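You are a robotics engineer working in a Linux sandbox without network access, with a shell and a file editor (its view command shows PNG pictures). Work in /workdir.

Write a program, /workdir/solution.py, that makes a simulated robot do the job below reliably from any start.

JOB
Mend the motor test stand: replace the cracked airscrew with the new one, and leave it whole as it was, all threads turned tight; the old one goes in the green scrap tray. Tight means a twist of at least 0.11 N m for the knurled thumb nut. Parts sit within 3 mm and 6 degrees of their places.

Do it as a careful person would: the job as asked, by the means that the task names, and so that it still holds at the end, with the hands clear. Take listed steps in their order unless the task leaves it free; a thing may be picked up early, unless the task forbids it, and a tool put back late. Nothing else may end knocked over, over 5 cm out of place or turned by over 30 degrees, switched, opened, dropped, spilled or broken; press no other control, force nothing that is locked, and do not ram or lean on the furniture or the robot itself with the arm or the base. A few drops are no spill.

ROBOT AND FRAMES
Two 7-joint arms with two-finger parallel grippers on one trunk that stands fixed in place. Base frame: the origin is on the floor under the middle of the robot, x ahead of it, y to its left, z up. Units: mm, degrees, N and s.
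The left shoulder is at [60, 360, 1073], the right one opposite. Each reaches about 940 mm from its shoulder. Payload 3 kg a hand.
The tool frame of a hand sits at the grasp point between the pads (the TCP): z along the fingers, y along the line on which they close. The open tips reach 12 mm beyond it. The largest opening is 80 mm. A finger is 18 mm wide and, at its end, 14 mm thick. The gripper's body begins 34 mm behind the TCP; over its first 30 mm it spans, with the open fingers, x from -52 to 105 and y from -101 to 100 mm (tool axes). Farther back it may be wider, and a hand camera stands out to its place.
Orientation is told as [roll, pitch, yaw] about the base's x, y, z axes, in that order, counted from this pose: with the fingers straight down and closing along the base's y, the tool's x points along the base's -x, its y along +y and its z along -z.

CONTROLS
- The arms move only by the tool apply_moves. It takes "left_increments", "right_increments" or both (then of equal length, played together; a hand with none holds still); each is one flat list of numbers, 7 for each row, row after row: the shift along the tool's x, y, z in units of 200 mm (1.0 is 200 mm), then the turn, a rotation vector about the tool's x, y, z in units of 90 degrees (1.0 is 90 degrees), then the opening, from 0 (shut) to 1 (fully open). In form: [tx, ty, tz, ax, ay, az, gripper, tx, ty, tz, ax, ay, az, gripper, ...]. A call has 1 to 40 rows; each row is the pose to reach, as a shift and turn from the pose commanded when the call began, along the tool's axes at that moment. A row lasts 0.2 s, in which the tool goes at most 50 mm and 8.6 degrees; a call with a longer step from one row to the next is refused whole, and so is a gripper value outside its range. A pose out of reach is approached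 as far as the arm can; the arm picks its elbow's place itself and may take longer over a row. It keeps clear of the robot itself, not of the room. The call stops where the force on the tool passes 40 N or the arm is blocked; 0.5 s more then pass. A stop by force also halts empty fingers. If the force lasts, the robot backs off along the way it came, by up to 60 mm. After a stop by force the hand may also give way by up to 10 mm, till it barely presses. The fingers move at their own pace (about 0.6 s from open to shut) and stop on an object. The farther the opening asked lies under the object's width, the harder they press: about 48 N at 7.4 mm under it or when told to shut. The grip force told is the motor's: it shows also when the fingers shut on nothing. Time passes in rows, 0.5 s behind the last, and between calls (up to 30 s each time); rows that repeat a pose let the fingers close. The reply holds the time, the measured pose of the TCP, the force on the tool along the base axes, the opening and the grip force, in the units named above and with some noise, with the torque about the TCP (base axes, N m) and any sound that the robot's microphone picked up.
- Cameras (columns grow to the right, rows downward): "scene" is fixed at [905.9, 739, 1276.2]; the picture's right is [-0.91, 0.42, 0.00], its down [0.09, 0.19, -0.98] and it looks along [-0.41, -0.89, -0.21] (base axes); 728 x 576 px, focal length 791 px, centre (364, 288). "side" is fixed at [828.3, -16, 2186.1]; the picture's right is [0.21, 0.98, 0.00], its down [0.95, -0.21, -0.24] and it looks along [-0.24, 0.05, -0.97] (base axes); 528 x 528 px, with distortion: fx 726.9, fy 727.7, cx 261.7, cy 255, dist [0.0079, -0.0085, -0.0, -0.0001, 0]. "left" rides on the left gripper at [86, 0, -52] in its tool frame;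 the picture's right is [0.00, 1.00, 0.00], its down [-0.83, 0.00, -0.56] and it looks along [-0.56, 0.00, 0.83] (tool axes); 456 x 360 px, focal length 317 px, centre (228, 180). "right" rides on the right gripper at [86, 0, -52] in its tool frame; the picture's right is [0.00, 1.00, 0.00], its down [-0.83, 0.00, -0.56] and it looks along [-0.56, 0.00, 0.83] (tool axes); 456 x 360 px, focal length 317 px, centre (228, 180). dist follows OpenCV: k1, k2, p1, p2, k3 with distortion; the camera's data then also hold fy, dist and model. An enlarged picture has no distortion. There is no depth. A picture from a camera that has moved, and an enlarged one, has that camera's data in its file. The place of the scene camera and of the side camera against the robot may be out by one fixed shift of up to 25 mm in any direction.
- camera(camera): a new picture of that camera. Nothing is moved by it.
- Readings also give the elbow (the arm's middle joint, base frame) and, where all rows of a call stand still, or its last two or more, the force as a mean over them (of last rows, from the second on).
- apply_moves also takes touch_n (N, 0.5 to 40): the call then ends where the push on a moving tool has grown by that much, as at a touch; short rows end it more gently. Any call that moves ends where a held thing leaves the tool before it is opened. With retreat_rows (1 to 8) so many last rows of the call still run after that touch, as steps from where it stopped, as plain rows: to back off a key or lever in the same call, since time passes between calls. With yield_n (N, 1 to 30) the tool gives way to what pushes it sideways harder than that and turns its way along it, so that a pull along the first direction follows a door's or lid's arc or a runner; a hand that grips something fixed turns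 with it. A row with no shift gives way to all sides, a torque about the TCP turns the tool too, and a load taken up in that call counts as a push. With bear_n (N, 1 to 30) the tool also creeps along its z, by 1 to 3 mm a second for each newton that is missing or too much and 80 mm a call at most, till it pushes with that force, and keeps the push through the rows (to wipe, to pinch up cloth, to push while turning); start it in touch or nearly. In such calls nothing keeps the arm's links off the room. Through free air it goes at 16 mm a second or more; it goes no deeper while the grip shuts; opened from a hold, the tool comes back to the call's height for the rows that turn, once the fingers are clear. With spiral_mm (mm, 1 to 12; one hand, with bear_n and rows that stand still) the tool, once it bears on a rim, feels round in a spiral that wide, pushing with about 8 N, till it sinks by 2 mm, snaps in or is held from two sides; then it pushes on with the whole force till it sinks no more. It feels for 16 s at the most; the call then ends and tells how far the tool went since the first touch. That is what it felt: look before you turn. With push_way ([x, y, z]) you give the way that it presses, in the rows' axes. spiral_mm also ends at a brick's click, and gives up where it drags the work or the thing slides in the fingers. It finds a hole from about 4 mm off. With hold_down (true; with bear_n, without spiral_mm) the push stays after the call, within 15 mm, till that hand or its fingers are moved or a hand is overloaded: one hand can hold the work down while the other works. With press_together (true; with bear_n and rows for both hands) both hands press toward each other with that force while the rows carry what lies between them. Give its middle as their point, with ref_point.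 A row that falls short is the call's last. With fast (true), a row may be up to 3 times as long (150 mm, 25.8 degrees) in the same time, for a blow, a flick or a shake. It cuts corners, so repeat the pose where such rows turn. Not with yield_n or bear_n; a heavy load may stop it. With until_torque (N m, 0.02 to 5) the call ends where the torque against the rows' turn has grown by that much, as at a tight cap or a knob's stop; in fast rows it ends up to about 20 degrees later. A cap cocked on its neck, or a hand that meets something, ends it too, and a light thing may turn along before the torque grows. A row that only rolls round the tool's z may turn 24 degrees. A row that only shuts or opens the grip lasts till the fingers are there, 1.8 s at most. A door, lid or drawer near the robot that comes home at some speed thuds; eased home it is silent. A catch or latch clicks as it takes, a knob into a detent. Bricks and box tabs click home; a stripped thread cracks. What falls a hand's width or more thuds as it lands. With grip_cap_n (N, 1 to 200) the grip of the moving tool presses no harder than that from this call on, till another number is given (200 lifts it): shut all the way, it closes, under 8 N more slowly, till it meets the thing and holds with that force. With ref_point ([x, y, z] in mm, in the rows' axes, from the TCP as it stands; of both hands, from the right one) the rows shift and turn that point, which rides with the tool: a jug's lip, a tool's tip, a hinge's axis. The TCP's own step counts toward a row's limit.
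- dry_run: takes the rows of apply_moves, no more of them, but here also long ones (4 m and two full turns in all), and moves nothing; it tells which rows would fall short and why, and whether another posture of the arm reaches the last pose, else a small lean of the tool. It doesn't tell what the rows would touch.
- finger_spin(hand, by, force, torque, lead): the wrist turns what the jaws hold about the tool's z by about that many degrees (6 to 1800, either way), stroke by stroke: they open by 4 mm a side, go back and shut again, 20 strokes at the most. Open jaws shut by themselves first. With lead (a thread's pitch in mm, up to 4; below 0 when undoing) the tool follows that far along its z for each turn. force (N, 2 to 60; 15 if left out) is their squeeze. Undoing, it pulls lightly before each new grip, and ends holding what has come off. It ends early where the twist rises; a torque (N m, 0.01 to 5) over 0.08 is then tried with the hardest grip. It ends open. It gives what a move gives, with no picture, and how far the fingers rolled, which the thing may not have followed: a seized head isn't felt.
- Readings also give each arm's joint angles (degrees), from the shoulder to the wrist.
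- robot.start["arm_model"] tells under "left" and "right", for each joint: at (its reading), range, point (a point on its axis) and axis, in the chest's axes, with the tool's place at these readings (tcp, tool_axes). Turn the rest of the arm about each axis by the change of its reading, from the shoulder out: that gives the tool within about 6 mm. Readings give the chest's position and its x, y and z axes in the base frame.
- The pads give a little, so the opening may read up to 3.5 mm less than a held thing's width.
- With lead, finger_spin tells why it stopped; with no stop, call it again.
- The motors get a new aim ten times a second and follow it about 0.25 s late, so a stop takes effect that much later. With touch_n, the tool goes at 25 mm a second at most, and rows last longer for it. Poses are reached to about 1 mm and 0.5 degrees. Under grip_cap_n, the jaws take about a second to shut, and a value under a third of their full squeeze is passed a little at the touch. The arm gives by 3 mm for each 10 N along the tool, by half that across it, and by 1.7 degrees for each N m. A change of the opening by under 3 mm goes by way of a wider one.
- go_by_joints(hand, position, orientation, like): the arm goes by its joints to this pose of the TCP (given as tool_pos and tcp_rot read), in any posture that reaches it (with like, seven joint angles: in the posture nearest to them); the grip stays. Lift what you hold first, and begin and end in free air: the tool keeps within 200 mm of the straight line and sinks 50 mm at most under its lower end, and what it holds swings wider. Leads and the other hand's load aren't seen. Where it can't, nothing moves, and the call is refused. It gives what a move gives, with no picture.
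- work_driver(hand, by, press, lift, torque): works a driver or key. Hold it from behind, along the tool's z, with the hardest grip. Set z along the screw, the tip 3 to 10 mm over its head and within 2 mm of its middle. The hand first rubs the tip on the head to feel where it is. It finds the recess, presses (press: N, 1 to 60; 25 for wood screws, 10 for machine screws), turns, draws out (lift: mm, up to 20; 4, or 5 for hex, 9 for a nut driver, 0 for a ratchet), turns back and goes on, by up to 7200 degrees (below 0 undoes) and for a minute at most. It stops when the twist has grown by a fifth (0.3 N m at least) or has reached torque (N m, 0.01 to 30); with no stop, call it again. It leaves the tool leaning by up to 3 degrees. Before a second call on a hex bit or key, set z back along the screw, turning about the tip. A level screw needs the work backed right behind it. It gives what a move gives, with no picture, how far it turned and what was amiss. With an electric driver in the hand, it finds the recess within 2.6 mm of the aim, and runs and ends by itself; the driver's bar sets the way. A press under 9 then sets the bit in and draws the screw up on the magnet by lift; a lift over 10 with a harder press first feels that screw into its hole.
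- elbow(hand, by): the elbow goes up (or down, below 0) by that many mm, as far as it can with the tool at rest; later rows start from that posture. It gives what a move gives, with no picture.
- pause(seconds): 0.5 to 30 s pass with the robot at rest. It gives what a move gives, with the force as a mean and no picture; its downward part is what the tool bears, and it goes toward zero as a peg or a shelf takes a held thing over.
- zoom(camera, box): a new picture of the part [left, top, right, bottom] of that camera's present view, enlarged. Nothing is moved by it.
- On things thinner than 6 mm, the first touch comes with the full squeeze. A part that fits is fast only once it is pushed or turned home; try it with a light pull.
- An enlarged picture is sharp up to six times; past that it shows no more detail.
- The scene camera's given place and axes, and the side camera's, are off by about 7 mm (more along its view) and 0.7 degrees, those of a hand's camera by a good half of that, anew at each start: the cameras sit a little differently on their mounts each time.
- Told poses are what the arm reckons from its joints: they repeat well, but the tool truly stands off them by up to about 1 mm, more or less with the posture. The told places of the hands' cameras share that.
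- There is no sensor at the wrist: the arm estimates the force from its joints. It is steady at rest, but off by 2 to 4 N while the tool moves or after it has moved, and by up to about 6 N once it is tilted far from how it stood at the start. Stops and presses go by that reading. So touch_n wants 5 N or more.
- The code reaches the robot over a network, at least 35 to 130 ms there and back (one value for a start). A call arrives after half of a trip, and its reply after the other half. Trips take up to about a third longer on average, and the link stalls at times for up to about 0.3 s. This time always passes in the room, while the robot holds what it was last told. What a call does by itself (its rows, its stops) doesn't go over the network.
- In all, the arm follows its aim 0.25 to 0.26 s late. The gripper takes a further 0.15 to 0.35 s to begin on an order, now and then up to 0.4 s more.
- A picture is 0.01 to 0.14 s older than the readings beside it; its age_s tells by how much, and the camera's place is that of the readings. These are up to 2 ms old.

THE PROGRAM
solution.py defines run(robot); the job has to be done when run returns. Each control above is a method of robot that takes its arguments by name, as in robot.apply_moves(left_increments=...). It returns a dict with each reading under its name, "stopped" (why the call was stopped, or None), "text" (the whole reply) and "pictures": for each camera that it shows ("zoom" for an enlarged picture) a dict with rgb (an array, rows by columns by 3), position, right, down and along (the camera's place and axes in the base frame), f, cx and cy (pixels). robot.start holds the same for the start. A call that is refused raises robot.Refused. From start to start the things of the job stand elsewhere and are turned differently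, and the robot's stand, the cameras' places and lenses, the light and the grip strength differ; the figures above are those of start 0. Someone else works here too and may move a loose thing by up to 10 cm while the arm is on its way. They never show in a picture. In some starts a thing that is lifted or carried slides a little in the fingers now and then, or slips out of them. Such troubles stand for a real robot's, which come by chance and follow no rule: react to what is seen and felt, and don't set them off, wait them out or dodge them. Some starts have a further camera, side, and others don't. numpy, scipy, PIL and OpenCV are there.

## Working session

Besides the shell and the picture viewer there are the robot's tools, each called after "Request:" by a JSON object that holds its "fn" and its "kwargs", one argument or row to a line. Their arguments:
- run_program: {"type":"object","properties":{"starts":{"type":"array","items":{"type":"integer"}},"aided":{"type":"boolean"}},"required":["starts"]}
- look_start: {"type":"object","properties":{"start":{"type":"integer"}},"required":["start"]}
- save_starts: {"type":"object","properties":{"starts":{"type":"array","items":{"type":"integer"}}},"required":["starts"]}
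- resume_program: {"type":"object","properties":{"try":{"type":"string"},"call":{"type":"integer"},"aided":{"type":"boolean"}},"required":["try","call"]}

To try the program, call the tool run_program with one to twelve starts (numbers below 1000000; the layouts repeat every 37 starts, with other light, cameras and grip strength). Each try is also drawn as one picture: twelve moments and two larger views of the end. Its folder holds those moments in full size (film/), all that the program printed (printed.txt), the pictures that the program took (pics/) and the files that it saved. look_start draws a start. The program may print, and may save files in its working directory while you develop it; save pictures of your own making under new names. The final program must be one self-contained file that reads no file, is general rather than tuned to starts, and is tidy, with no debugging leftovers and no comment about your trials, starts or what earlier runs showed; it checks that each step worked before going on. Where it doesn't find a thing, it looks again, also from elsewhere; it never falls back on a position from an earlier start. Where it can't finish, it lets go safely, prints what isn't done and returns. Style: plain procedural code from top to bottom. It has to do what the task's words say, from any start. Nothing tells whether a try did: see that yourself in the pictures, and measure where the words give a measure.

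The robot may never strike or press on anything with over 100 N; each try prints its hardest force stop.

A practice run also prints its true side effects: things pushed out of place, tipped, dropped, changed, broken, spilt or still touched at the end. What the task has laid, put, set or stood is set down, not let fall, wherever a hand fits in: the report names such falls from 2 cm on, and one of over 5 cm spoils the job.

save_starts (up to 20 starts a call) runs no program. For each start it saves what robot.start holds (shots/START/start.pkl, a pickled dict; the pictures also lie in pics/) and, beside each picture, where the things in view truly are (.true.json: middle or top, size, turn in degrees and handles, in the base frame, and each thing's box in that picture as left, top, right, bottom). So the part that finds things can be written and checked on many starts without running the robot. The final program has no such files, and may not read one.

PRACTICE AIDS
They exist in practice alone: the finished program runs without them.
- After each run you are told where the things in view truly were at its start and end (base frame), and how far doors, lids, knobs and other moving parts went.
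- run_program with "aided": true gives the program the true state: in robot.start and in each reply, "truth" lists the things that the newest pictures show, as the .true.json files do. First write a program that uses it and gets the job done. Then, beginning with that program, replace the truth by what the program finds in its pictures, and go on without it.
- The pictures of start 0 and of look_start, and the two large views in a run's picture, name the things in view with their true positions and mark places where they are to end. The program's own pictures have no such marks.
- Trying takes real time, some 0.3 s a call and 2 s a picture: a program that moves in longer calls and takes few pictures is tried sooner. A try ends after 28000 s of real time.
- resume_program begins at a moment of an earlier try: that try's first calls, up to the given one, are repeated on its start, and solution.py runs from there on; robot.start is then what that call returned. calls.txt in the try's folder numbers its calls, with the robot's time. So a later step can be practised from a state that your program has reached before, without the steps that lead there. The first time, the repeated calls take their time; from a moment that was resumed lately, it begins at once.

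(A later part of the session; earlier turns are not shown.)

```bash
cd /workdir; ls; wc -l prog.py dev.py dropx.py; sed -n 1,420p prog.py
```

```text
aided.py
build.sh
cal1.py
cal2.py
chk.py
dev.py
dropx.py
ds.py
dump.py
e1.py
e2.py
e3.py
e4.py
e5.py
e6.py
g1.py
lib.py
mk.sh
mont.py
o2.py
o3.py
o4.py
off.py
off2.py
omap.py
pics
prog.py
prog_v1.py
runs
shots
solution.py
start0
t2.py
t3.py
t4.py
t5.py
t6.py
tv.py
v
vis.py
vw.py
 1010 prog.py
   60 dev.py
   53 dropx.py
 1123 total
"""Mend the motor test stand: change the cracked airscrew for the new one.

The spinner and the thumb nut come off and are stood on the bench, the old airscrew goes into the
scrap tray, and the new airscrew, the nut and the spinner go on.  Things are found by laying their
outlines over the edges in the hand cameras' pictures.  Units are mm, degrees and N; the position
of a part is the middle of its underside.
"""
import itertools
from types import SimpleNamespace

import cv2
import numpy as np
from scipy import ndimage
from scipy.spatial.transform import Rotation

UP = np.array([0.0, 0.0, 1.0])

# The robot
HANDS = ('left', 'right')
SIDE = {'left': 1, 'right': -1}
MID_YAW = {'left': -65, 'right': 80}    # the wrist turns YAW_RANGE either way from here
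YAW_RANGE = 150
REACH = 705                             # shoulder to wrist, a little short of a straight arm
CAMERA_PLACE = np.array([86.0, 0.0, -52.0])
CAMERA_AXES = np.array([[0, 1, 0], [-0.8271, 0, -0.5621], [-0.5621, 0, 0.8271]])
HAND_BODY = np.array([(x, y, -34) for x in (-32, 0, 32) for y in range(-100, 101, 20)]
                     + [(x, y, -34) for x in (-52, 55, 80, 105) for y in (-20, 20)], float)
GRIP_HEIGHT = 13.5                      # of the TCP over the underside of a held part
LEANS = (0, 8, -8, 14, -14, 19, 24)     # pitches of the hand that lengthen its reach or clear the stand
HOVER = 65                              # of the TCP over a part for a close look

# The parts: profiles as (radius, height), the edge of one blade, and heights over the bench
SPINNER = [(14.1, 0), (14.05, 14), (13.35, 18), (12.4, 22), (10.8, 26), (8.7, 30), (6.4, 33), (3.9, 35.5), (0.3, 37)]
NUT = [(9.85, 1), (9.85, 14)]
BLADE = [(10, 5.7, 3.9), (15, 6.3, 3.8), (21, 9.5, 2.8), (28, 11.9, 2), (38, 10.9, 1.8), (50, 7.5, 2.7),
         (65, 3.4, 4.1), (80, 1.2, 4.8), (88.5, 0, 6.7), (85.6, -6.5, 7.5), (81.3, -10.5, 7.7), (76, -12.6, 7.8),
         (65, -13.2, 8.3), (50, -12.6, 9.2), (35, -10.9, 9.5), (22, -9.1, 8.8), (11, -6.8, 7.1)]
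TRAY_RIM = np.array([(107.5, 37.5, 25), (-107.5, 37.5, 25), (-107.5, -37.5, 25), (107.5, -37.5, 25), (107.5, 37.5, 25)])
TRAY_FLOOR, AIRSCREW_SEAT, NUT_SEAT, SPINNER_SEAT, SHAFT_TOP = 4, 98, 109, 111, 119
THREAD_PITCH = 1.0
TIGHT = 0.2                             # N m, with a margin over the 0.11 that is asked for

job = SimpleNamespace()


class Failed(Exception):
    """A step cannot be finished."""


class Slipped(Exception):
    """The held part has left the fingers."""


# ---------------------------------------------------------------- geometry and outlines

def turned(yaw, pitch=0, roll=0):
    return Rotation.from_euler('xyz', [roll, pitch, yaw], degrees=True).as_matrix()


def tool_rotation(yaw, pitch=0, roll=0):
    return turned(yaw, pitch, roll) @ np.diag([-1.0, 1.0, -1.0])


def yaw_of(rot):
    return np.degrees(np.arctan2(rot[1, 0], rot[0, 0]))


def nearest(angle, to, period):
    """The angle, shifted by whole periods to lie nearest to another."""
    return (angle - to + period / 2) % period - period / 2 + to


def unit(vector):
    return vector / np.linalg.norm(vector)


def apart(a, b):
    """Level distance between two points."""
    return np.linalg.norm((a - b)[..., :2], axis=-1)


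def at_height(pos, height):
    return np.array([pos[0], pos[1], height])


def plan_grid(middle, half, cell):
    steps = np.arange(-half, half + cell / 2, cell)
    return middle + np.stack([*np.meshgrid(steps, steps), np.zeros((len(steps), len(steps)))], -1)


def ring(radius, height, count=48):
    angle = np.linspace(0, 2 * np.pi, count + 1)
    return np.stack([radius * np.cos(angle), radius * np.sin(angle), np.full(count + 1, height)], 1)


def strokes(points, length):
    """A polyline cut into pieces of about that length."""
    points = np.asarray(points, float)
    way = np.append(0, np.cumsum(np.linalg.norm(np.diff(points, axis=0), axis=1)))
    marks = np.linspace(0, way[-1], max(2, int(way[-1] / length) + 1))
    cuts = np.stack([np.interp(marks, way, column) for column in points.T], 1)
    return np.stack([cuts[:-1], cuts[1:]], 1)


def silhouette(profile, eye):
    """The contour of a convex turned body as seen from eye."""
    cloud = np.concatenate([ring(radius, height) for radius, height in profile])
    local = (cloud - eye) @ np.linalg.svd((cloud.mean(0) - eye)[None])[2].T
    hull = cv2.convexHull((1000 * local[:, 1:] / local[:, :1]).astype(np.float32), returnPoints=False)[:, 0]
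    return strokes(cloud[np.append(hull, hull[0])], 1)


def spinner_outline(eye):
    return silhouette(SPINNER, eye)


def nut_outline(eye):
    face = 14 if eye[2] > 7 else 1
    return np.concatenate([silhouette(NUT, eye), strokes(ring(9.85, face), 1), strokes(ring(3.1, face), 0.5)])


def airscrew_outline(eye):
    blade, face = strokes(BLADE, 3), 11 if eye[2] > 5 else 0
    return np.concatenate([blade, blade * [-1, -1, 1], strokes(ring(9, face), 2), strokes(ring(3.2, face), 1.5)])


def tray_outline(eye):
    return np.concatenate([strokes(TRAY_RIM, 6), strokes(TRAY_RIM - np.sign(TRAY_RIM) * [3.5, 3.5, 0], 6)])


def finger_outline(opening):
    """The edges of both fingers that face the hand's camera, in the tool frame."""
    edges = [[(9, 0.5, 10.4), (9, 14.3, 10.4)], [(9, 9.2, 10), (9, 9.2, -5)], [(9, 14.3, 10), (9, 14.3, -5)],
             [(9, 0, -4.9), (9, 8, -4.9)], [(9, 8.5, -5), (1, 8.5, -5)], [(9, 15.5, -5), (9, 18.3, -9.5)]]
    finger = np.concatenate([strokes(edge, 1) for edge in edges]) + [0, opening / 2, 0]
    return np.concatenate([finger, finger * [1, -1, 1]])


# ---------------------------------------------------------------- pictures

def edge_map(image):
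    """Edges of even strength whatever their contrast, as the cosine and sine of twice their normal's angle."""
    gx, gy = cv2.Sobel(image, cv2.CV_32F, 1, 0), cv2.Sobel(image, cv2.CV_32F, 0, 1)
    power = (gx * gx + gy * gy).sum(2)
    scale = cv2.dilate(power, np.ones((5, 5))) + 3 * np.median(power) + 4
    return np.dstack([(gx * gx - gy * gy).sum(2) / scale, (2 * gx * gy).sum(2) / scale])


def edge_codes(ends):
    """What edge_map holds along strokes with these ends."""
    step = ends[:, 1] - ends[:, 0]
    angle = 2 * np.arctan2(step[:, 0], -step[:, 1])
    return np.stack([np.cos(angle), np.sin(angle)], 1).astype(np.float32)


def take_view(hand):
    if not job.arms[hand].calibrated:
        calibrate_camera(hand)
    picture = job.robot.camera(camera=hand)['pictures'][hand]
    pos, rot = pose(hand)
    rgb = cv2.GaussianBlur(np.asarray(picture['rgb'], np.float32), (0, 0), 1)
    return SimpleNamespace(rgb=rgb, edges=edge_map(rgb), eye=pos + rot @ job.arms[hand].camera, axes=CAMERA_AXES @ rot.T,
                           f=picture['f'], centre=np.array([picture['cx'], picture['cy']]) - 0.5)


def project(view, points):
    local = (points - view.eye) @ view.axes.T
    return view.centre + view.f * local[..., :2] / np.maximum(local[..., 2:], 1)


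def ray(view, pixel):
    return unit(np.append((np.asarray(pixel) - view.centre) / view.f, 1) @ view.axes)


def on_level(view, way, height):
    """Where a ray from the camera comes down to that height."""
    return view.eye + way * (height - view.eye[2]) / min(way[2], -0.05)


def sample(image, pixels):
    """The image at these pixels, zero outside it."""
    rows = pixels.reshape(-1, pixels.shape[-2], 2).astype(np.float32)
    return cv2.remap(image, rows, None, cv2.INTER_LINEAR).reshape(pixels.shape[:-1] + image.shape[2:])


def shift(way):
    return np.append(way, [0, 0, 0])


def twist(way):
    return np.append([0, 0, 0], way)


def displaced(pos, rot, motion):
    return pos + motion[:3], Rotation.from_rotvec(np.radians(motion[3:])).as_matrix() @ rot


def fit(view, outline, pos, rot, freedoms):
    """Move an outline within its freedoms onto a picture's edges, coarse to fine: position, rotation, score."""
    freedoms, step = np.array(freedoms, float), 2.0
    while True:
        lines = outline((view.eye - pos) @ rot)
        ends = project(view, pos + lines @ rot.T)
        inside = ((ends > 0) & (ends < view.rgb.shape[1::-1])).all((1, 2))
        if inside.mean() < 0.3:
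            return pos, rot, 0.0
        middles, ends = lines[inside].mean(1), ends[inside]
        pixels = ends.mean(1)
        nudged = [displaced(pos, rot, motion / 10) for motion in freedoms]
        flows = 10 * np.array([project(view, p + middles @ r.T) - pixels for p, r in nudged])
        spans = np.sqrt((flows ** 2).sum(2).mean(1))
        while np.prod(2 * np.ceil(spans / step) + 1) > 12000:
            step *= 1.25
        counts = np.ceil(spans / step - 0.2).clip(1).astype(int)
        grid = np.array(list(itertools.product(*[np.linspace(-1, 1, 2 * n + 1) for n in counts])), np.float32)
        edges = view.edges if step < 1.5 else cv2.GaussianBlur(view.edges, (0, 0), step / 2)
        found = sample(edges, pixels.astype(np.float32) + np.tensordot(grid, flows.astype(np.float32), 1))
        scores = found.reshape(len(grid), -1) @ edge_codes(ends).ravel() / len(ends)
        pos, rot = displaced(pos, rot, grid[scores.argmax()] @ freedoms)
        if step < 0.3:
            return pos, rot, float(scores.max())
        freedoms *= np.minimum(0.7, 1.5 / counts)[:, None]
        step /= 2


def fit_part(view, part, pos, rot, across, deep):
    """Fit a level part, free by so much across the bench and along the line of sight."""
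    freedoms = [shift([across, 0, 0]), shift([0, across, 0])]
    if deep:
        freedoms.append(shift(deep * unit(pos - view.eye)))
    if part.length:
        freedoms.append(twist([0, 0, max(5, across)]))
    return fit(view, part.outline, pos, rot, freedoms)


def is_red(rgb):
    red, green, blue = np.moveaxis(rgb, -1, 0)
    return (red > 1.45 * np.maximum(green, blue) + 4) & (np.abs(green - blue) < 0.22 * red)


def is_brass(rgb):
    tint = np.median((rgb + 1) / (rgb.mean(2, keepdims=True) + 1), (0, 1))
    red, green, blue = np.moveaxis(rgb / tint, -1, 0)
    return (blue < 0.72 * green - 1) & (green > 0.68 * red) & (green < 1.05 * red)


def is_green(rgb):
    red, green, blue = np.moveaxis(rgb, -1, 0)
    return (green > 1.4 * red + 2) & (green > 1.1 * blue)


def colour_share(view, part, pos, rot):
    """How much of what a round part would cover in the picture has that part's colour."""
    pixels = project(view, pos + part.outline((view.eye - pos) @ rot)[:, 0] @ rot.T)
    middle = pixels.mean(0)
    inner = np.stack([middle + share * (pixels - middle) for share in (0.4, 0.6, 0.8)])
    return sample(part.colour(view.rgb).astype(np.float32), inner).mean()


def patches(view, part):
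    """For each patch of a round part's colour: its direction, and how far off the part would be to look so big."""
    mask = cv2.morphologyEx(part.colour(view.rgb).astype(np.uint8), cv2.MORPH_OPEN, np.ones((3, 3)))
    _, _, stats, middles = cv2.connectedComponentsWithStats(ndimage.binary_fill_holes(mask).astype(np.uint8))
    face = 2.6 * part.radius ** 2 + 0.5 * part.radius * part.height
    return [(ray(view, middle), view.f * np.sqrt(face / area))
            for middle, area in zip(middles[1:], stats[1:, cv2.CC_STAT_AREA]) if area > 40]


def round_guesses(view, part):
    """Where a nut or spinner may be: on the bench behind a patch of its colour, or on the shaft."""
    guesses = [(stand_point(part.seat + 3), np.eye(3))]
    for way, distance in patches(view, part):
        middle = on_level(view, way, job.bench + part.height / 2)
        if 0.6 < distance / np.linalg.norm(middle - view.eye) < 1.8:
            guesses.append((at_height(middle, job.bench), np.eye(3)))
    return guesses


def airscrew_guesses(view, part):
    """The best matches of an airscrew's outline in the picture, laid flat just over the bench."""
    cell, half, yaws = 1.5, 62, np.arange(0, 180, 3)
    grid = plan_grid(on_level(view, view.axes[2], job.bench + 15), 300, cell)
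    pixels = project(view, grid)
    seen = cv2.erode(sample(np.ones(view.rgb.shape[:2], np.float32), pixels), np.ones((5, 5))) > 0.99
    edges = cv2.GaussianBlur(edge_map(sample(view.rgb, pixels)) * seen[..., None], (0, 0), 1.3).astype(np.float32)
    edges = cv2.copyMakeBorder(edges, half, half, half, half, cv2.BORDER_CONSTANT)
    matches = []
    for yaw in yaws:
        ends = (airscrew_outline(100 * UP) @ turned(yaw).T)[..., :2] / cell + half
        columns, rows = ends.mean(1).round().astype(int).T
        pattern = np.zeros((2 * half + 1, 2 * half + 1, 2), np.float32)
        pattern[rows, columns] = edge_codes(ends)
        matches.append(cv2.matchTemplate(edges, pattern, cv2.TM_CCORR))
    best, which = np.max(matches, 0), np.argmax(matches, 0)
    guesses = [(stand_point(part.seat + 5), turned(job.blade_yaw))]
    for _ in range(8):
        row, column = np.unravel_index(best.argmax(), best.shape)
        guesses.append((grid[row, column] - 6 * UP, turned(yaws[which[row, column]])))
        cv2.circle(best, (int(column), int(row)), 12, 0, -1)
    return guesses


def tray_guesses(view, tray):
    """Green areas of the tray's size."""
    cell = 3
    grid = plan_grid(on_level(view, view.axes[2], job.bench + tray.height), 360, cell)
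    green = sample(is_green(view.rgb).astype(np.uint8), project(view, grid))
    green = cv2.morphologyEx(green, cv2.MORPH_CLOSE, np.ones((13, 13)))
    guesses = []
    for contour in cv2.findContours(green, cv2.RETR_EXTERNAL, cv2.CHAIN_APPROX_SIMPLE)[0]:
        middle, (first, second), yaw = cv2.minAreaRect(contour)
        if 195 < cell * max(first, second) < 260 and 60 < cell * min(first, second) < 110:
            pos = grid[0, 0] + [cell * middle[0], cell * middle[1], -tray.height]
            guesses.append((pos, turned(yaw if first > second else yaw + 90)))
    return guesses


def spot(view, part):
    """Look for a part all over a picture, and note where it is."""
    elsewhere = part.decoys + [other.pos for other in job.things
                               if other is not part and other.outline is part.outline and other.known]
    best = part.least_score
    for pos, rot in part.guesses(view, part):
        across, deep = (10, 0) if part is job.tray else (6, 25)
        pos, rot, score = fit_part(view, part, pos, rot, across, deep)
        if (score > best and all(np.linalg.norm(pos - other) > 15 for other in elsewhere)
                and (part.length or colour_share(view, part, pos, rot) > 0.5)):
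            best, part.pos, part.rot = score, pos, rot
    part.known = best > part.least_score
    return part.known


def confirm(view, part):
    """Measure a part closely where it is thought to be; False if it is not there."""
    pos, rot, score = fit_part(view, part, part.pos, part.rot, 6, 10)
    if score < part.least_score or not (part.length or colour_share(view, part, pos, rot) > 0.5):
        return False
    for level in (job.bench, job.bench + part.seat):
        if abs(pos[2] - level) < 3:
            pos = on_level(view, unit(pos + part.height / 2 * UP - view.eye), level + part.height / 2)
            pos = at_height(pos, level)
    part.pos, part.rot = pos, rot
    return True


def confirm_tray(view):
    """Measure the tray closely, with an airscrew in front of it; False if it is not where it was."""
    tray = job.tray
    freedoms = [shift(8 * tray.rot[:, 0]), shift(9 * tray.rot[:, 1]), twist(4 * UP)]
    pos, rot, score = fit(view, tray_outline, tray.pos, tray.rot, freedoms)
    sides = pos + np.array([(x, y, 15) for x in range(-90, 91, 10) for y in (-34, 34)]) @ rot.T
    green = sample(np.where(is_green(view.rgb), 1, -1).astype(np.float32), project(view, sides))
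    if score > tray.least_score and green.sum() > 0:
        tray.pos, tray.rot = pos, rot
        return True
    return False


def bare_bench(view):
    """The plain, evenly coloured area of a picture that surrounds the stand."""
    logs = np.log(cv2.GaussianBlur(view.rgb, (0, 0), 1) + 20)
    detail = np.abs(logs - cv2.GaussianBlur(logs, (0, 0), 3)).max(2)
    labels = ndimage.label(cv2.erode((detail < 0.022).astype(np.uint8), np.ones((5, 5))))[0]
    around = project(view, job.stand.pos + np.concatenate([ring(radius, 0) for radius in (80, 100, 120, 140)]))
    votes = np.bincount(ndimage.map_coordinates(labels, around.T[::-1], order=0), minlength=2)
    area = labels == 1 + votes[1:].argmax()
    hue = logs - logs.mean(2, keepdims=True)
    area &= np.abs(hue - np.median(hue[area], 0)).max(2) < 0.09
    return cv2.dilate(area.astype(np.uint8), np.ones((7, 7)))


# ---------------------------------------------------------------- moving

def pose(hand):
    roll, pitch, yaw = job.reply[hand + '_tcp_rot']
    return np.array(job.reply[hand + '_tool_pos'], float), tool_rotation(yaw, pitch, roll)


def tcp(hand):
    return pose(hand)[0]


def wrist_yaw(hand):
    return nearest(job.reply[hand + '_tcp_rot'][2], MID_YAW[hand], 360)


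def stretch(hand, pos, rot):
    """How far the wrist is from the shoulder with the tool at this pose."""
    arm = pos - 207 * rot[:, 2] - (np.array(job.robot.start['chest position']) + [60, 360 * SIDE[hand], 0])
    along = arm @ rot[:, 2]
    return np.hypot(np.linalg.norm(arm - along * rot[:, 2]) - 88, along)


def in_reach(hand, pos, rot):
    """The position, drawn toward the shoulder as far as the arm needs."""
    inward = unit(np.array([60, 360 * SIDE[hand], pos[2]]) - pos)
    for distance in range(0, 400, 2):
        if stretch(hand, pos + distance * inward, rot) <= REACH:
            break
    return pos + distance * inward


def order(hand, control, /, **arguments):
    """Make one call to the robot; tell why it stopped, and raise Slipped if it lost what it held."""
    job.reply = getattr(job.robot, control)(**arguments)
    job.heard += job.reply['text']
    stop, arm = job.reply['stopped'] or '', job.arms[hand]
    if arm.held and 'left the tool' in stop:
        job.reply = job.robot.pause(seconds=1)
    if arm.held and job.reply[hand + '_opening'] < arm.held.width - 3:
        part, arm.held = arm.held, None
        part.pos, part.known = at_height(tcp(hand), job.bench), False
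        raise Slipped(part.name)
    return stop


def send_rows(hand, motions, **options):
    rows = [float(value) for motion in motions for value in (*motion, job.arms[hand].opening / 80)]
    return order(hand, 'apply_moves', **{hand + '_increments': rows}, **options)
```

```bash
cd /workdir; sed -n 420,1010p prog.py
```

```text
def stay(hand, **options):
    return send_rows(hand, np.zeros((4, 6)), **options)


def set_fingers(hand, opening, **options):
    job.arms[hand].opening = opening
    stay(hand, **options)


def move(hand, pos, yaw=None, pitch=None, step=35, **options):
    """Go in a straight line, step mm a row; tell why the arm stopped, if it did."""
    arm = job.arms[hand]
    arm.yaw, arm.pitch = arm.yaw if yaw is None else yaw, arm.pitch if pitch is None else pitch
    while True:
        start, rot = pose(hand)
        angles = np.array([wrist_yaw(hand), job.reply[hand + '_tcp_rot'][1]])
        swing = [arm.yaw, arm.pitch] - angles
        count = int(max(np.linalg.norm(pos - start) / step, np.linalg.norm(swing) / 7.5)) + 1
        motions = []
        for share in np.arange(1, min(count, 20) + 1) / count:
            point, turn = start + share * (pos - start), tool_rotation(*angles + share * swing)
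            if share < 1 and abs(swing[0]) > 20:
                point = in_reach(hand, point, turn)
            motions.append(np.append((point - start) @ rot / 200, Rotation.from_matrix(rot.T @ turn).as_rotvec(True) / 90))
        stop = send_rows(hand, motions + motions[-1:], **options)
        if stop or count <= 20:
            return stop


def go(hand, pos, yaw=None, pitch=None, step=35, within=4):
    """Move through free air, and make sure of getting there."""
    for _ in range(3):
        stop = move(hand, pos, yaw, pitch, step)
        if stop and 'left the tool' not in stop:
            raise Failed(f'the {hand} arm was stopped: {stop}')
        if np.linalg.norm(tcp(hand) - pos) < within:
            return
    if np.linalg.norm(tcp(hand) - pos) > 4:
        raise Failed(f'the {hand} arm does not get to {pos.round()}')


def rise(hand):
    """Go straight up until the fingers and their load clear the stand."""
    pos, rot = pose(hand)
    if pos[2] < job.clear_height - 2:
        go(hand, in_reach(hand, at_height(pos, job.clear_height), rot), step=20)


def travel(hand, pos, yaw, pitch=0):
    """Go to a pose over the top of the stand, with the other hand out of the way."""
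    for other in HANDS:
        if other != hand and not job.arms[other].resting:
            rest(other)
    arm = job.arms[hand]
    arm.resting = False
    if apart(pos, tcp(hand)) > 12 or abs(yaw - arm.yaw) > 10 or pitch != arm.pitch:
        rise(hand)
        go(hand, in_reach(hand, at_height(pos, max(pos[2], job.clear_height)), tool_rotation(yaw, pitch)), yaw, pitch)
    if np.linalg.norm(pos - tcp(hand)) > 1.5 or yaw != arm.yaw:
        go(hand, pos, yaw, pitch, step=25)


def rest(hand):
    rise(hand)
    go(hand, np.array([430, 430 * SIDE[hand], job.clear_height + 70]), 0, 0)
    job.arms[hand].resting = True


def view_from_above(hand, target, yaw, height):
    """A picture with the target in its middle, as far as the arm reaches."""
    rot = tool_rotation(yaw)
    travel(hand, in_reach(hand, target + rot[:, 0] * (0.68 * (height + 52) - 86) + height * UP, rot), yaw)
    return take_view(hand)


# ---------------------------------------------------------------- choosing grips and places

def stand_point(height):
    return job.stand.pos + height * UP


def on_shaft(pos):
    return apart(pos, job.stand.pos) < 6 and pos[2] > job.bench + AIRSCREW_SEAT - 6


def collides(points, part, margin):
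    """Which points lie in or under a known thing other than this part."""
    hit = np.zeros(points.shape[:-1], bool)
    for thing in job.things + [job.stand, job.motor]:
        if thing is not part and thing.known:
            along = np.clip((points - thing.pos) @ thing.rot[:, 0], -thing.length, thing.length)
            gap = apart(points, thing.pos + along[..., None] * thing.rot[:, 0]) - thing.radius
            hit |= (gap < margin) & (points[..., 2] < thing.pos[2] + thing.height + 2)
    return hit


def unseen(points):
    """Which points have not been seen to have bare bench behind them."""
    return ~np.any([sample(mask, project(view, points)) > 0 for view, mask in job.survey], 0)


def grip_point(pos, pitch):
    return pos + (GRIP_HEIGHT + abs(pitch) / 10) * UP


def grip_cost(hand, part, pos, yaw, pitch):
    """How awkward it is to hold a part at this place with this turn of the hand; infinite if it cannot be done."""
    point, rot = grip_point(pos, pitch), tool_rotation(yaw, pitch)
    if abs(yaw - MID_YAW[hand]) > YAW_RANGE or stretch(hand, pos + HOVER * UP, rot) > REACH:
        return np.inf
    cost = abs(yaw - MID_YAW[hand]) / 1000 + abs(pitch) / 50
    if on_shaft(pos):
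        return cost
    body = point + HAND_BODY @ rot.T
    tips = np.array([(x, side * (part.width / 2 + y), 10) for x in (-9, 9) for y in (8, 23) for side in (-1, 1)])
    tips = point + tips @ rot.T
    if collides(body, part, 7).any():
        return np.inf
    cramped = unseen(tips) | collides(tips, part, 3)
    return cost + 2 * unseen(body).mean() + collides(body, part, 25).mean() + cramped.mean()


def best_grip(hand, part, pos, rot, pitch):
    """The cost and the yaw of the handiest grip: along an airscrew's blades, or any way round."""
    yaws = [yaw_of(rot), yaw_of(rot) + 180] if part.length else MID_YAW[hand] + np.arange(0, 360, 15)
    yaws = [nearest(yaw, MID_YAW[hand], 360) for yaw in yaws]
    return min((grip_cost(hand, part, pos, yaw, pitch), yaw) for yaw in yaws)


def plan_carry(part, start, goal):
    """The hand, its lean and its yaws at both ends for taking a part from start to goal; None if no hand can."""
    best = SimpleNamespace(cost=np.inf)
    for hand, pitch in itertools.product(HANDS, LEANS):
        (first, pick_yaw), (second, put_yaw) = (best_grip(hand, part, *end, pitch) for end in (start, goal))
        cost = first + second + (0 if hand == job.main_hand else 0.5)
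        if cost < best.cost:
            best = SimpleNamespace(cost=cost, hand=hand, pitch=pitch, pick_yaw=pick_yaw, put_yaw=put_yaw)
    return best if best.cost < np.inf else None


def free_places(part):
    """Poses in which a part would lie on bare bench, the roomiest and nearest to the stand first."""
    spots = plan_grid(job.stand.pos, 240, 15 if part.length else 10).reshape(-1, 3)
    around = spots[:, None] + np.concatenate([ring(radius, 0, 16) for radius in (35, 50, 65)])
    cost = (unseen(around) | collides(around, part, 0)).mean(1) + apart(spots, job.stand.pos) / 400
    if not part.length:
        cost += np.maximum(0, 80 - SIDE[job.main_hand] * (spots[:, 1] - job.stand.pos[1])) / 150
    cover = np.concatenate([ring(radius, 0, 8) + [x, 0, 0] for radius in (8, part.radius + 2)
                            for x in np.unique(np.linspace(-part.length, part.length, 9))])
    places = []
    for yaw in range(0, 180, 15) if part.length else [0]:
        points = spots[:, None] + cover @ turned(yaw).T
        free = ~(unseen(points) | collides(points, part, 5)).any(1)
        places += [(price, pos, turned(yaw)) for price, pos in zip(cost[free], spots[free])]
    places.sort(key=lambda place: place[0])
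    if not part.length:
        places = sorted(places[:60], key=lambda place: place[0] + best_grip(job.main_hand, part, *place[1:], 0)[0])
    return [place[1:] for place in places]


def stopover(part, goal):
    """The free place by which a part gets to the goal most easily; else one as near to the goal as it can be taken."""
    routes = []
    for place in free_places(part):
        first = plan_carry(part, (part.pos, part.rot), place)
        if first:
            second = plan_carry(part, place, goal)
            routes.append((first.cost + (second.cost if second else 100 + apart(place[0], goal[0]) / 100), place))
    if not routes:
        raise Failed(f'no hand can take the {part.name} from where it lies')
    return min(routes, key=lambda route: route[0])[1]


# ---------------------------------------------------------------- finding

def calibrate_camera(hand):
    """Find where the camera sits on the hand from the fingers in its pictures."""
    arm, places = job.arms[hand], []
    arm.calibrated = True
    for opening in (58, 44, 30, 51, 37, 64):
        set_fingers(hand, opening)
        view, (pos, rot) = take_view(hand), pose(hand)
        outline = finger_outline(job.reply[hand + '_opening'])
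        seen, _, score = fit(view, lambda eye: outline, pos, rot, [shift(way) for way in view.axes * [[11], [11], [22]]])
        place = arm.camera + (pos - seen) @ rot
        agreeing = [other for other in places if np.linalg.norm(other - place) < 1]
        if agreeing and score > 0.3:
            arm.camera = np.mean(agreeing + [place], 0)
            return
        places.append(place)
    raise Failed(f'the {hand} camera does not show its fingers clearly')


def glimpse_spinner():
    """Look over the space ahead until the spinner shows; return its rough position."""
    for hand, x, y in [('left', 520, 110), ('right', 520, -200), ('left', 520, 380), ('left', 660, 150)]:
        travel(hand, np.array([x, y, job.clear_height]), 0)
        view, best = take_view(hand), (0.45, None)
        for way, distance in patches(view, job.spinner):
            if 120 < distance < 600:
                guess = view.eye + distance * way - 17 * UP
                pos, rot, score = fit_part(view, job.spinner, guess, np.eye(3), 6, 0.25 * distance)
                if score > best[0] and colour_share(view, job.spinner, pos, rot) > 0.7:
                    best = (score, pos)
        if best[1] is not None:
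            return best[1]
    raise Failed('the test stand is not to be seen')


def measure_stand():
    """Fix the motor's axis and the bench's height from views of the spinner from all round."""
    pos = glimpse_spinner()
    job.clear_height = pos[2] + job.spinner.height + 45
    job.main_hand = hand = min(HANDS, key=lambda h: stretch(h, pos, tool_rotation(0)) - 60 * SIDE[h])
    weights, pull, views = [], [], []
    for turn, across, deep in [(90, 12, 25), (0, 6, 10), (-90, 6, 10), (45, 6, 10), (-45, 6, 10), (135, 6, 10)]:
        yaw = MID_YAW[hand] + turn
        travel(hand, in_reach(hand, at_height(pos, job.clear_height), tool_rotation(yaw)), yaw)
        view = take_view(hand)
        seen, _, score = fit_part(view, job.spinner, pos, np.eye(3), across, deep)
        if score > 0.45:
            pos, way = seen, unit(seen + 17 * UP - view.eye)
            job.clear_height = pos[2] + job.spinner.height + 34
            weights.append(np.eye(3) - 0.9 * np.outer(way, way))
            pull.append(weights[-1] @ seen)
            views.append(view)
        if len(views) == 3:
            job.spinner.pos = np.linalg.solve(sum(weights), sum(pull))
            job.bench = job.spinner.pos[2] - SPINNER_SEAT
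            job.stand.pos = job.motor.pos = at_height(job.spinner.pos, job.bench)
            return views
    raise Failed('the spinner cannot be measured')


def survey():
    """Find the stand, the turn of its airscrew, the free bench around it, the new airscrew and the tray."""
    views = measure_stand()
    seat = stand_point(AIRSCREW_SEAT)
    fits = [fit(view, airscrew_outline, seat, turned(yaw), [twist(16 * UP)])
            for view in views for yaw in range(0, 180, 30)]
    _, rot, score = max(fits, key=lambda result: result[2])
    if score < 0.25:
        raise Failed('the cracked airscrew is not to be seen on the stand')
    job.blade_yaw = yaw_of(rot)
    job.old.pos, job.old.rot, job.nut.pos = seat, rot, stand_point(NUT_SEAT)
    job.old.known = job.nut.known = job.spinner.known = job.stand.known = job.motor.known = True
    job.new.pos = job.tray.pos = job.stand.pos
    for hand, y, yaw in [('left', 130, -100), ('left', 60, 0), ('right', -140, 0)]:
        views.append(view_from_above(hand, job.stand.pos + [0, y, 0], yaw, 280))
    job.survey = [(view, bare_bench(view)) for view in views]
    for thing in (job.new, job.tray):
        spot(views[-1], thing)
        find(thing)
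    return True


def find(part):
    """Unless its place is known, look for a part from several sides around where it last was."""
    if part.known:
        return
    centre = at_height(part.pos, job.bench)
    for offset in [(0, 0, 0), (0, -170, 0), (0, 170, 0), (150, 0, 0)]:
        hand = min(HANDS, key=lambda h: stretch(h, centre + offset, tool_rotation(0)) + 60 * job.arms[h].resting)
        for yaw in (0, -110 * SIDE[hand], 70 * SIDE[hand], -200 * SIDE[hand]):
            if spot(view_from_above(hand, centre + offset, yaw, 220), part):
                return
    raise Failed(f'the {part.name} is not to be found')


# ---------------------------------------------------------------- picking up and setting down

def hover(hand, part, yaw, pitch=0):
    """Look at a part from just above; True if it lies where it was thought to be."""
    aim = part.pos
    travel(hand, aim + HOVER * UP, yaw, pitch)
    view = take_view(hand)
    if confirm(view, part):
        return np.linalg.norm(part.pos - aim) < 4
    part.decoys.append(aim)
    spot(view, part)
    return False


def reach_down(hand, part, point, yaw):
    """Lower the open fingers round a part; False if they meet something."""
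    set_fingers(hand, part.width + (9 if collides(point[None], part, 0)[0] and not on_shaft(point) else 18))
    go(hand, point + 30 * UP, yaw, step=20, within=1)
    stop = move(hand, point, step=5, touch_n=10)
    return not stop or tcp(hand)[2] < point[2] + 2


def pick(part, plan):
    """Grip a part and lift it off its seat; False if it has to be looked at again."""
    hand = plan.hand
    if not hover(hand, part, plan.pick_yaw, plan.pitch):
        return False
    yaw = nearest(yaw_of(part.rot), plan.pick_yaw, 180) if part.length else plan.pick_yaw
    if reach_down(hand, part, grip_point(part.pos, plan.pitch), yaw):
        set_fingers(hand, 0, grip_cap_n=40)
        if abs(job.reply[hand + '_opening'] - part.width) < 3:
            lift(hand, part)
            return True
        set_fingers(hand, part.width + 12)
    go(hand, part.pos + HOVER * UP, step=15)
    return False


def lift(hand, part):
    job.arms[hand].held, part.known, part.decoys = part, False, []
    move(hand, tcp(hand) + 26 * UP, step=5, grip_cap_n=40)
    if part is job.spinner:
        job.clear_height = job.bench + NUT_SEAT + job.nut.height + 28


def let_go(hand, opening):
    arm = job.arms[hand]
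    part, arm.held = arm.held, None
    part.pos, part.known = tcp(hand) - grip_point(np.zeros(3), arm.pitch), True
    part.rot = turned(arm.yaw) if part.length else np.eye(3)
    set_fingers(hand, part.width + opening)
    go(hand, part.pos + HOVER * UP, step=15)


def held_airscrew(hand):
    """Where the airscrew sits in the fingers: its offset from where it was gripped, and its turn."""
    arm = job.arms[hand]
    expected = tcp(hand) - grip_point(np.zeros(3), arm.pitch)
    rot = turned(wrist_yaw(hand))
    freedoms = [shift(4 * rot[:, 0]), shift(2 * rot[:, 1]), shift(6 * UP), twist(14 * UP)]
    pos, seen, score = fit(take_view(hand), airscrew_outline, expected, rot, freedoms)
    if score < 0.3:
        return np.zeros(3), 0
    return pos - expected, yaw_of(seen @ rot.T)


def set_down(hand, pos, yaw, opening=16):
    """Lower the held part until it bears at pos, and let go; False, still holding it, if it meets something else."""
    arm = job.arms[hand]
    point = grip_point(pos, arm.pitch)
    travel(hand, point + 36 * UP, yaw, arm.pitch)
    if arm.held.length:
        go(hand, point + 30 * UP, yaw - held_airscrew(hand)[1])
    stop = move(hand, point + 10 * UP, step=4, touch_n=6) or move(hand, point - 8 * UP, step=2, touch_n=5)
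    if not stop or tcp(hand)[2] > point[2] + 9:
        go(hand, point + 40 * UP, step=10)
        return False
    part = arm.held
    let_go(hand, opening)
    part.pos = at_height(part.pos, pos[2])
    return True


def set_aside(hand, places):
    """Stand the held part on the first of these places that the hand can serve and that proves free."""
    arm, tried = job.arms[hand], []
    for pos, rot in places:
        cost, yaw = best_grip(hand, arm.held, pos, rot, arm.pitch)
        if cost < np.inf and all(apart(pos, other) > 40 for other in tried) and len(tried) < 4:
            if set_down(hand, pos, yaw):
                return
            tried.append(pos)
    raise Failed(f'there is no room to set the {arm.held.name} down')


def fetch(part, goal):
    """Pick a part up so that it can go to the goal, passing it over by way of the bench where no hand reaches both."""
    for _ in range(12):
        find(part)
        plan = plan_carry(part, (part.pos, part.rot), goal)
        if plan:
            if pick(part, plan):
                return plan
            continue
        place = stopover(part, goal)
        plan = plan_carry(part, (part.pos, part.rot), place)
        if pick(part, plan):
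            set_aside(plan.hand, [place] + free_places(part))
    raise Failed(f'the {part.name} cannot be picked up')


def slide_on(hand, part, yaw, force):
    """Lower the held part over the shaft and push it as far as it goes; False if it does not go on."""
    seat = grip_point(stand_point(part.seat), job.arms[hand].pitch)
    travel(hand, at_height(seat, job.clear_height), yaw, job.arms[hand].pitch)
    for _ in range(3):
        point = seat
        if part.length:
            go(hand, at_height(seat, job.clear_height), yaw - held_airscrew(hand)[1])
            point = seat - held_airscrew(hand)[0]
        go(hand, at_height(point, job.clear_height - 4), step=5, within=0.6)
        move(hand, point - 5 * UP, step=2, touch_n=6)
        for _ in range(2):
            stop = stay(hand, bear_n=force, spiral_mm=3.5, push_way=(-UP @ pose(hand)[1]).tolist())
            if 'sank' in stop and tcp(hand)[2] < point[2] + part.play:
                return True
        go(hand, at_height(tcp(hand), job.clear_height), step=5)
    return False


def turn_nut(hand, by, force, torque):
    """One run of finger strokes on the nut; tell why it stopped."""
    arm = job.arms[hand]
    arm.held = None
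    stop = order(hand, 'finger_spin', hand=hand, by=by, force=force, torque=torque, lead=float(np.sign(by) * THREAD_PITCH))
    arm.yaw, arm.opening = wrist_yaw(hand), 0 if 'come off' in stop else job.nut.width + 14
    return stop


# ---------------------------------------------------------------- the steps

def take_off_spinner():
    spinner = job.spinner
    find(spinner)
    if not on_shaft(spinner.pos):
        return True
    places = free_places(spinner)
    hand = fetch(spinner, places[0]).hand
    set_aside(hand, places)
    return True


def take_off_nut():
    nut, hand = job.nut, job.main_hand
    find(nut)
    if not on_shaft(nut.pos):
        return True
    if not hover(hand, nut, MID_YAW[hand]):
        return False
    point = grip_point(at_height(job.stand.pos, max(nut.pos[2], job.bench + NUT_SEAT)), 0)
    if not reach_down(hand, nut, point, MID_YAW[hand]):
        return False
    stay(hand, grip_cap_n=200)
    for by, force in [(-360, 30)] + [(-1080, 15)] * 4:
        if 'come off' in turn_nut(hand, by, force, 0.4):
            lift(hand, nut)
            set_aside(hand, free_places(nut))
            return True
        go(hand, at_height(point, tcp(hand)[2]), within=1)
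    return False


def scrap_old_airscrew():
    old, tray = job.old, job.tray
    find(tray)
    plan = fetch(old, (tray.pos + TRAY_FLOOR * UP, tray.rot))
    hand = plan.hand
    travel(hand, tray.pos + (TRAY_FLOOR + HOVER) * UP, plan.put_yaw, plan.pitch)
    if confirm_tray(take_view(hand)):
        if set_down(hand, tray.pos + TRAY_FLOOR * UP, nearest(yaw_of(tray.rot), plan.put_yaw, 180), opening=8):
            view = take_view(hand)
            return confirm(view, old) and confirm_tray(view) and lies_in_tray(old)
    tray.known = False
    set_aside(hand, free_places(old))
    return False


def lies_in_tray(part):
    tips = (part.pos + np.outer([-89, 89], part.rot[:, 0]) - job.tray.pos) @ job.tray.rot
    return (np.abs(tips) < [108, 34, 10]).all()


def fit_new_airscrew():
    new = job.new
    plan = fetch(new, (stand_point(new.seat), turned(job.blade_yaw)))
    hand = plan.hand
    if not slide_on(hand, new, plan.put_yaw, 10):
        set_aside(hand, free_places(new))
        return False
    error = nearest(wrist_yaw(hand) + held_airscrew(hand)[1] - job.blade_yaw, 0, 180)
    if abs(error) > 1.5:
        move(hand, tcp(hand) + 2 * UP, wrist_yaw(hand) - error, step=1)
        move(hand, tcp(hand) - 5 * UP, step=1, touch_n=5)
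    let_go(hand, 16)
    new.pos, new.rot = stand_point(new.seat), turned(job.blade_yaw)
    return is_seated(hand, new) and abs(nearest(yaw_of(new.rot) - job.blade_yaw, 0, 180)) < 3.5


def is_seated(hand, part):
    """Look at a part on the shaft from above: is it down on its seat?"""
    go(hand, stand_point(part.seat + HOVER))
    view = take_view(hand)
    part.pos = stand_point(part.seat + 1)
    freedoms = [shift(7 * UP), shift(1.5 * view.axes[0])] + ([twist(8 * UP)] if part.length else [])
    part.pos, part.rot, score = fit(view, part.outline, part.pos, part.rot, freedoms)
    part.known = score > 0.8 * part.least_score
    return part.known and abs(part.pos[2] - job.bench - part.seat) < 1.8


def fit_nut():
    nut, hand = job.nut, job.main_hand
    find(nut)
    if on_shaft(nut.pos):
        if not hover(hand, nut, MID_YAW[hand]):
            return False
        if not reach_down(hand, nut, grip_point(at_height(job.stand.pos, nut.pos[2] + 2.5), 0), MID_YAW[hand]):
            return False
    else:
        plan = fetch(nut, (stand_point(nut.seat), np.eye(3)))
        hand = plan.hand
        if not slide_on(hand, nut, plan.put_yaw, 8):
            set_aside(hand, free_places(nut))
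            return False
    stay(hand, grip_cap_n=200)
    for _ in range(5):
        stop = turn_nut(hand, 900, 15, TIGHT)
        if stop:
            break
        go(hand, grip_point(stand_point(nut.seat + 3), 0), step=5, within=1)
    nut.rot = np.eye(3)
    return is_seated(hand, nut) and 'torque asked for' in stop


def fit_spinner():
    spinner = job.spinner
    plan = fetch(spinner, (stand_point(spinner.seat), np.eye(3)))
    job.heard = ''
    if not slide_on(plan.hand, spinner, plan.put_yaw, 14):
        set_aside(plan.hand, free_places(spinner))
        return False
    job.clear_height = job.bench + SPINNER_SEAT + spinner.height + 34
    let_go(plan.hand, 18)
    return is_seated(plan.hand, spinner) and 'snap' in job.heard


def persist(step):
    """Do a step until its own check passes, picking up again whatever slips."""
    for _ in range(6):
        try:
            if step():
                return
        except Slipped as slip:
            print(f'The {slip} slipped from the fingers.')
    raise Failed('it did not work in six goes')


def withdraw():
    """Set down whatever is still held and take both hands away."""
    for hand in HANDS:
        try:
            if job.arms[hand].held:
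                set_aside(hand, free_places(job.arms[hand].held))
        except (Failed, Slipped, job.robot.Refused) as trouble:
            print(f'The {hand} hand could not set its load down: {trouble}')
        try:
            if not job.arms[hand].resting:
                rest(hand)
        except (Failed, Slipped, job.robot.Refused) as trouble:
            print(f'The {hand} hand could not withdraw: {trouble}')


def thing(name, **facts):
    """Seen from above, a thing covers radius around a line that runs length either way along its x."""
    return SimpleNamespace(**{**dict(name=name, length=0, pos=None, rot=np.eye(3), known=False, decoys=[]), **facts})


def begin(robot):
    job.robot, job.reply, job.heard, job.clear_height = robot, robot.start, '', 1200.0
    job.arms = {hand: SimpleNamespace(yaw=wrist_yaw(hand), pitch=0, opening=80, held=None, resting=False,
                                      camera=CAMERA_PLACE, calibrated=False) for hand in HANDS}
    airscrew = dict(outline=airscrew_outline, guesses=airscrew_guesses, least_score=0.42,
                    radius=14, length=76, height=11, width=18, seat=AIRSCREW_SEAT, play=5)
    job.old, job.new = thing('cracked airscrew', **airscrew), thing('new airscrew', **airscrew)
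    job.spinner = thing('spinner', outline=spinner_outline, guesses=round_guesses, colour=is_red, least_score=0.42,
                        radius=14, height=37, width=27, seat=SPINNER_SEAT, play=7)
    job.nut = thing('thumb nut', outline=nut_outline, guesses=round_guesses, colour=is_brass, least_score=0.33,
                    radius=10, height=14, width=18.7, seat=NUT_SEAT, play=14)
    job.tray = thing('scrap tray', outline=tray_outline, guesses=tray_guesses, least_score=0.15,
                     radius=42, length=72, height=25)
    job.stand, job.motor = thing('stand', radius=40, height=59), thing('motor', radius=21, height=SHAFT_TOP)
    job.things = [job.old, job.new, job.spinner, job.nut, job.tray]


def run(robot):
    begin(robot)
    steps = [('find the stand, the new airscrew and the tray', survey),
             ('take the spinner off', take_off_spinner),
             ('take the thumb nut off', take_off_nut),
             ('lay the cracked airscrew in the scrap tray', scrap_old_airscrew),
             ('fit the new airscrew', fit_new_airscrew),
             ('screw the thumb nut tight', fit_nut),
             ('push the spinner on', fit_spinner)]
    try:
        while steps:
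            persist(steps[0][1])
            steps.pop(0)
        print('The stand is mended.')
    except (Failed, robot.Refused) as trouble:
        print(f'Stopped: {trouble}. Not done: ' + '; '.join(name for name, _ in steps) + '.')
    withdraw()
```

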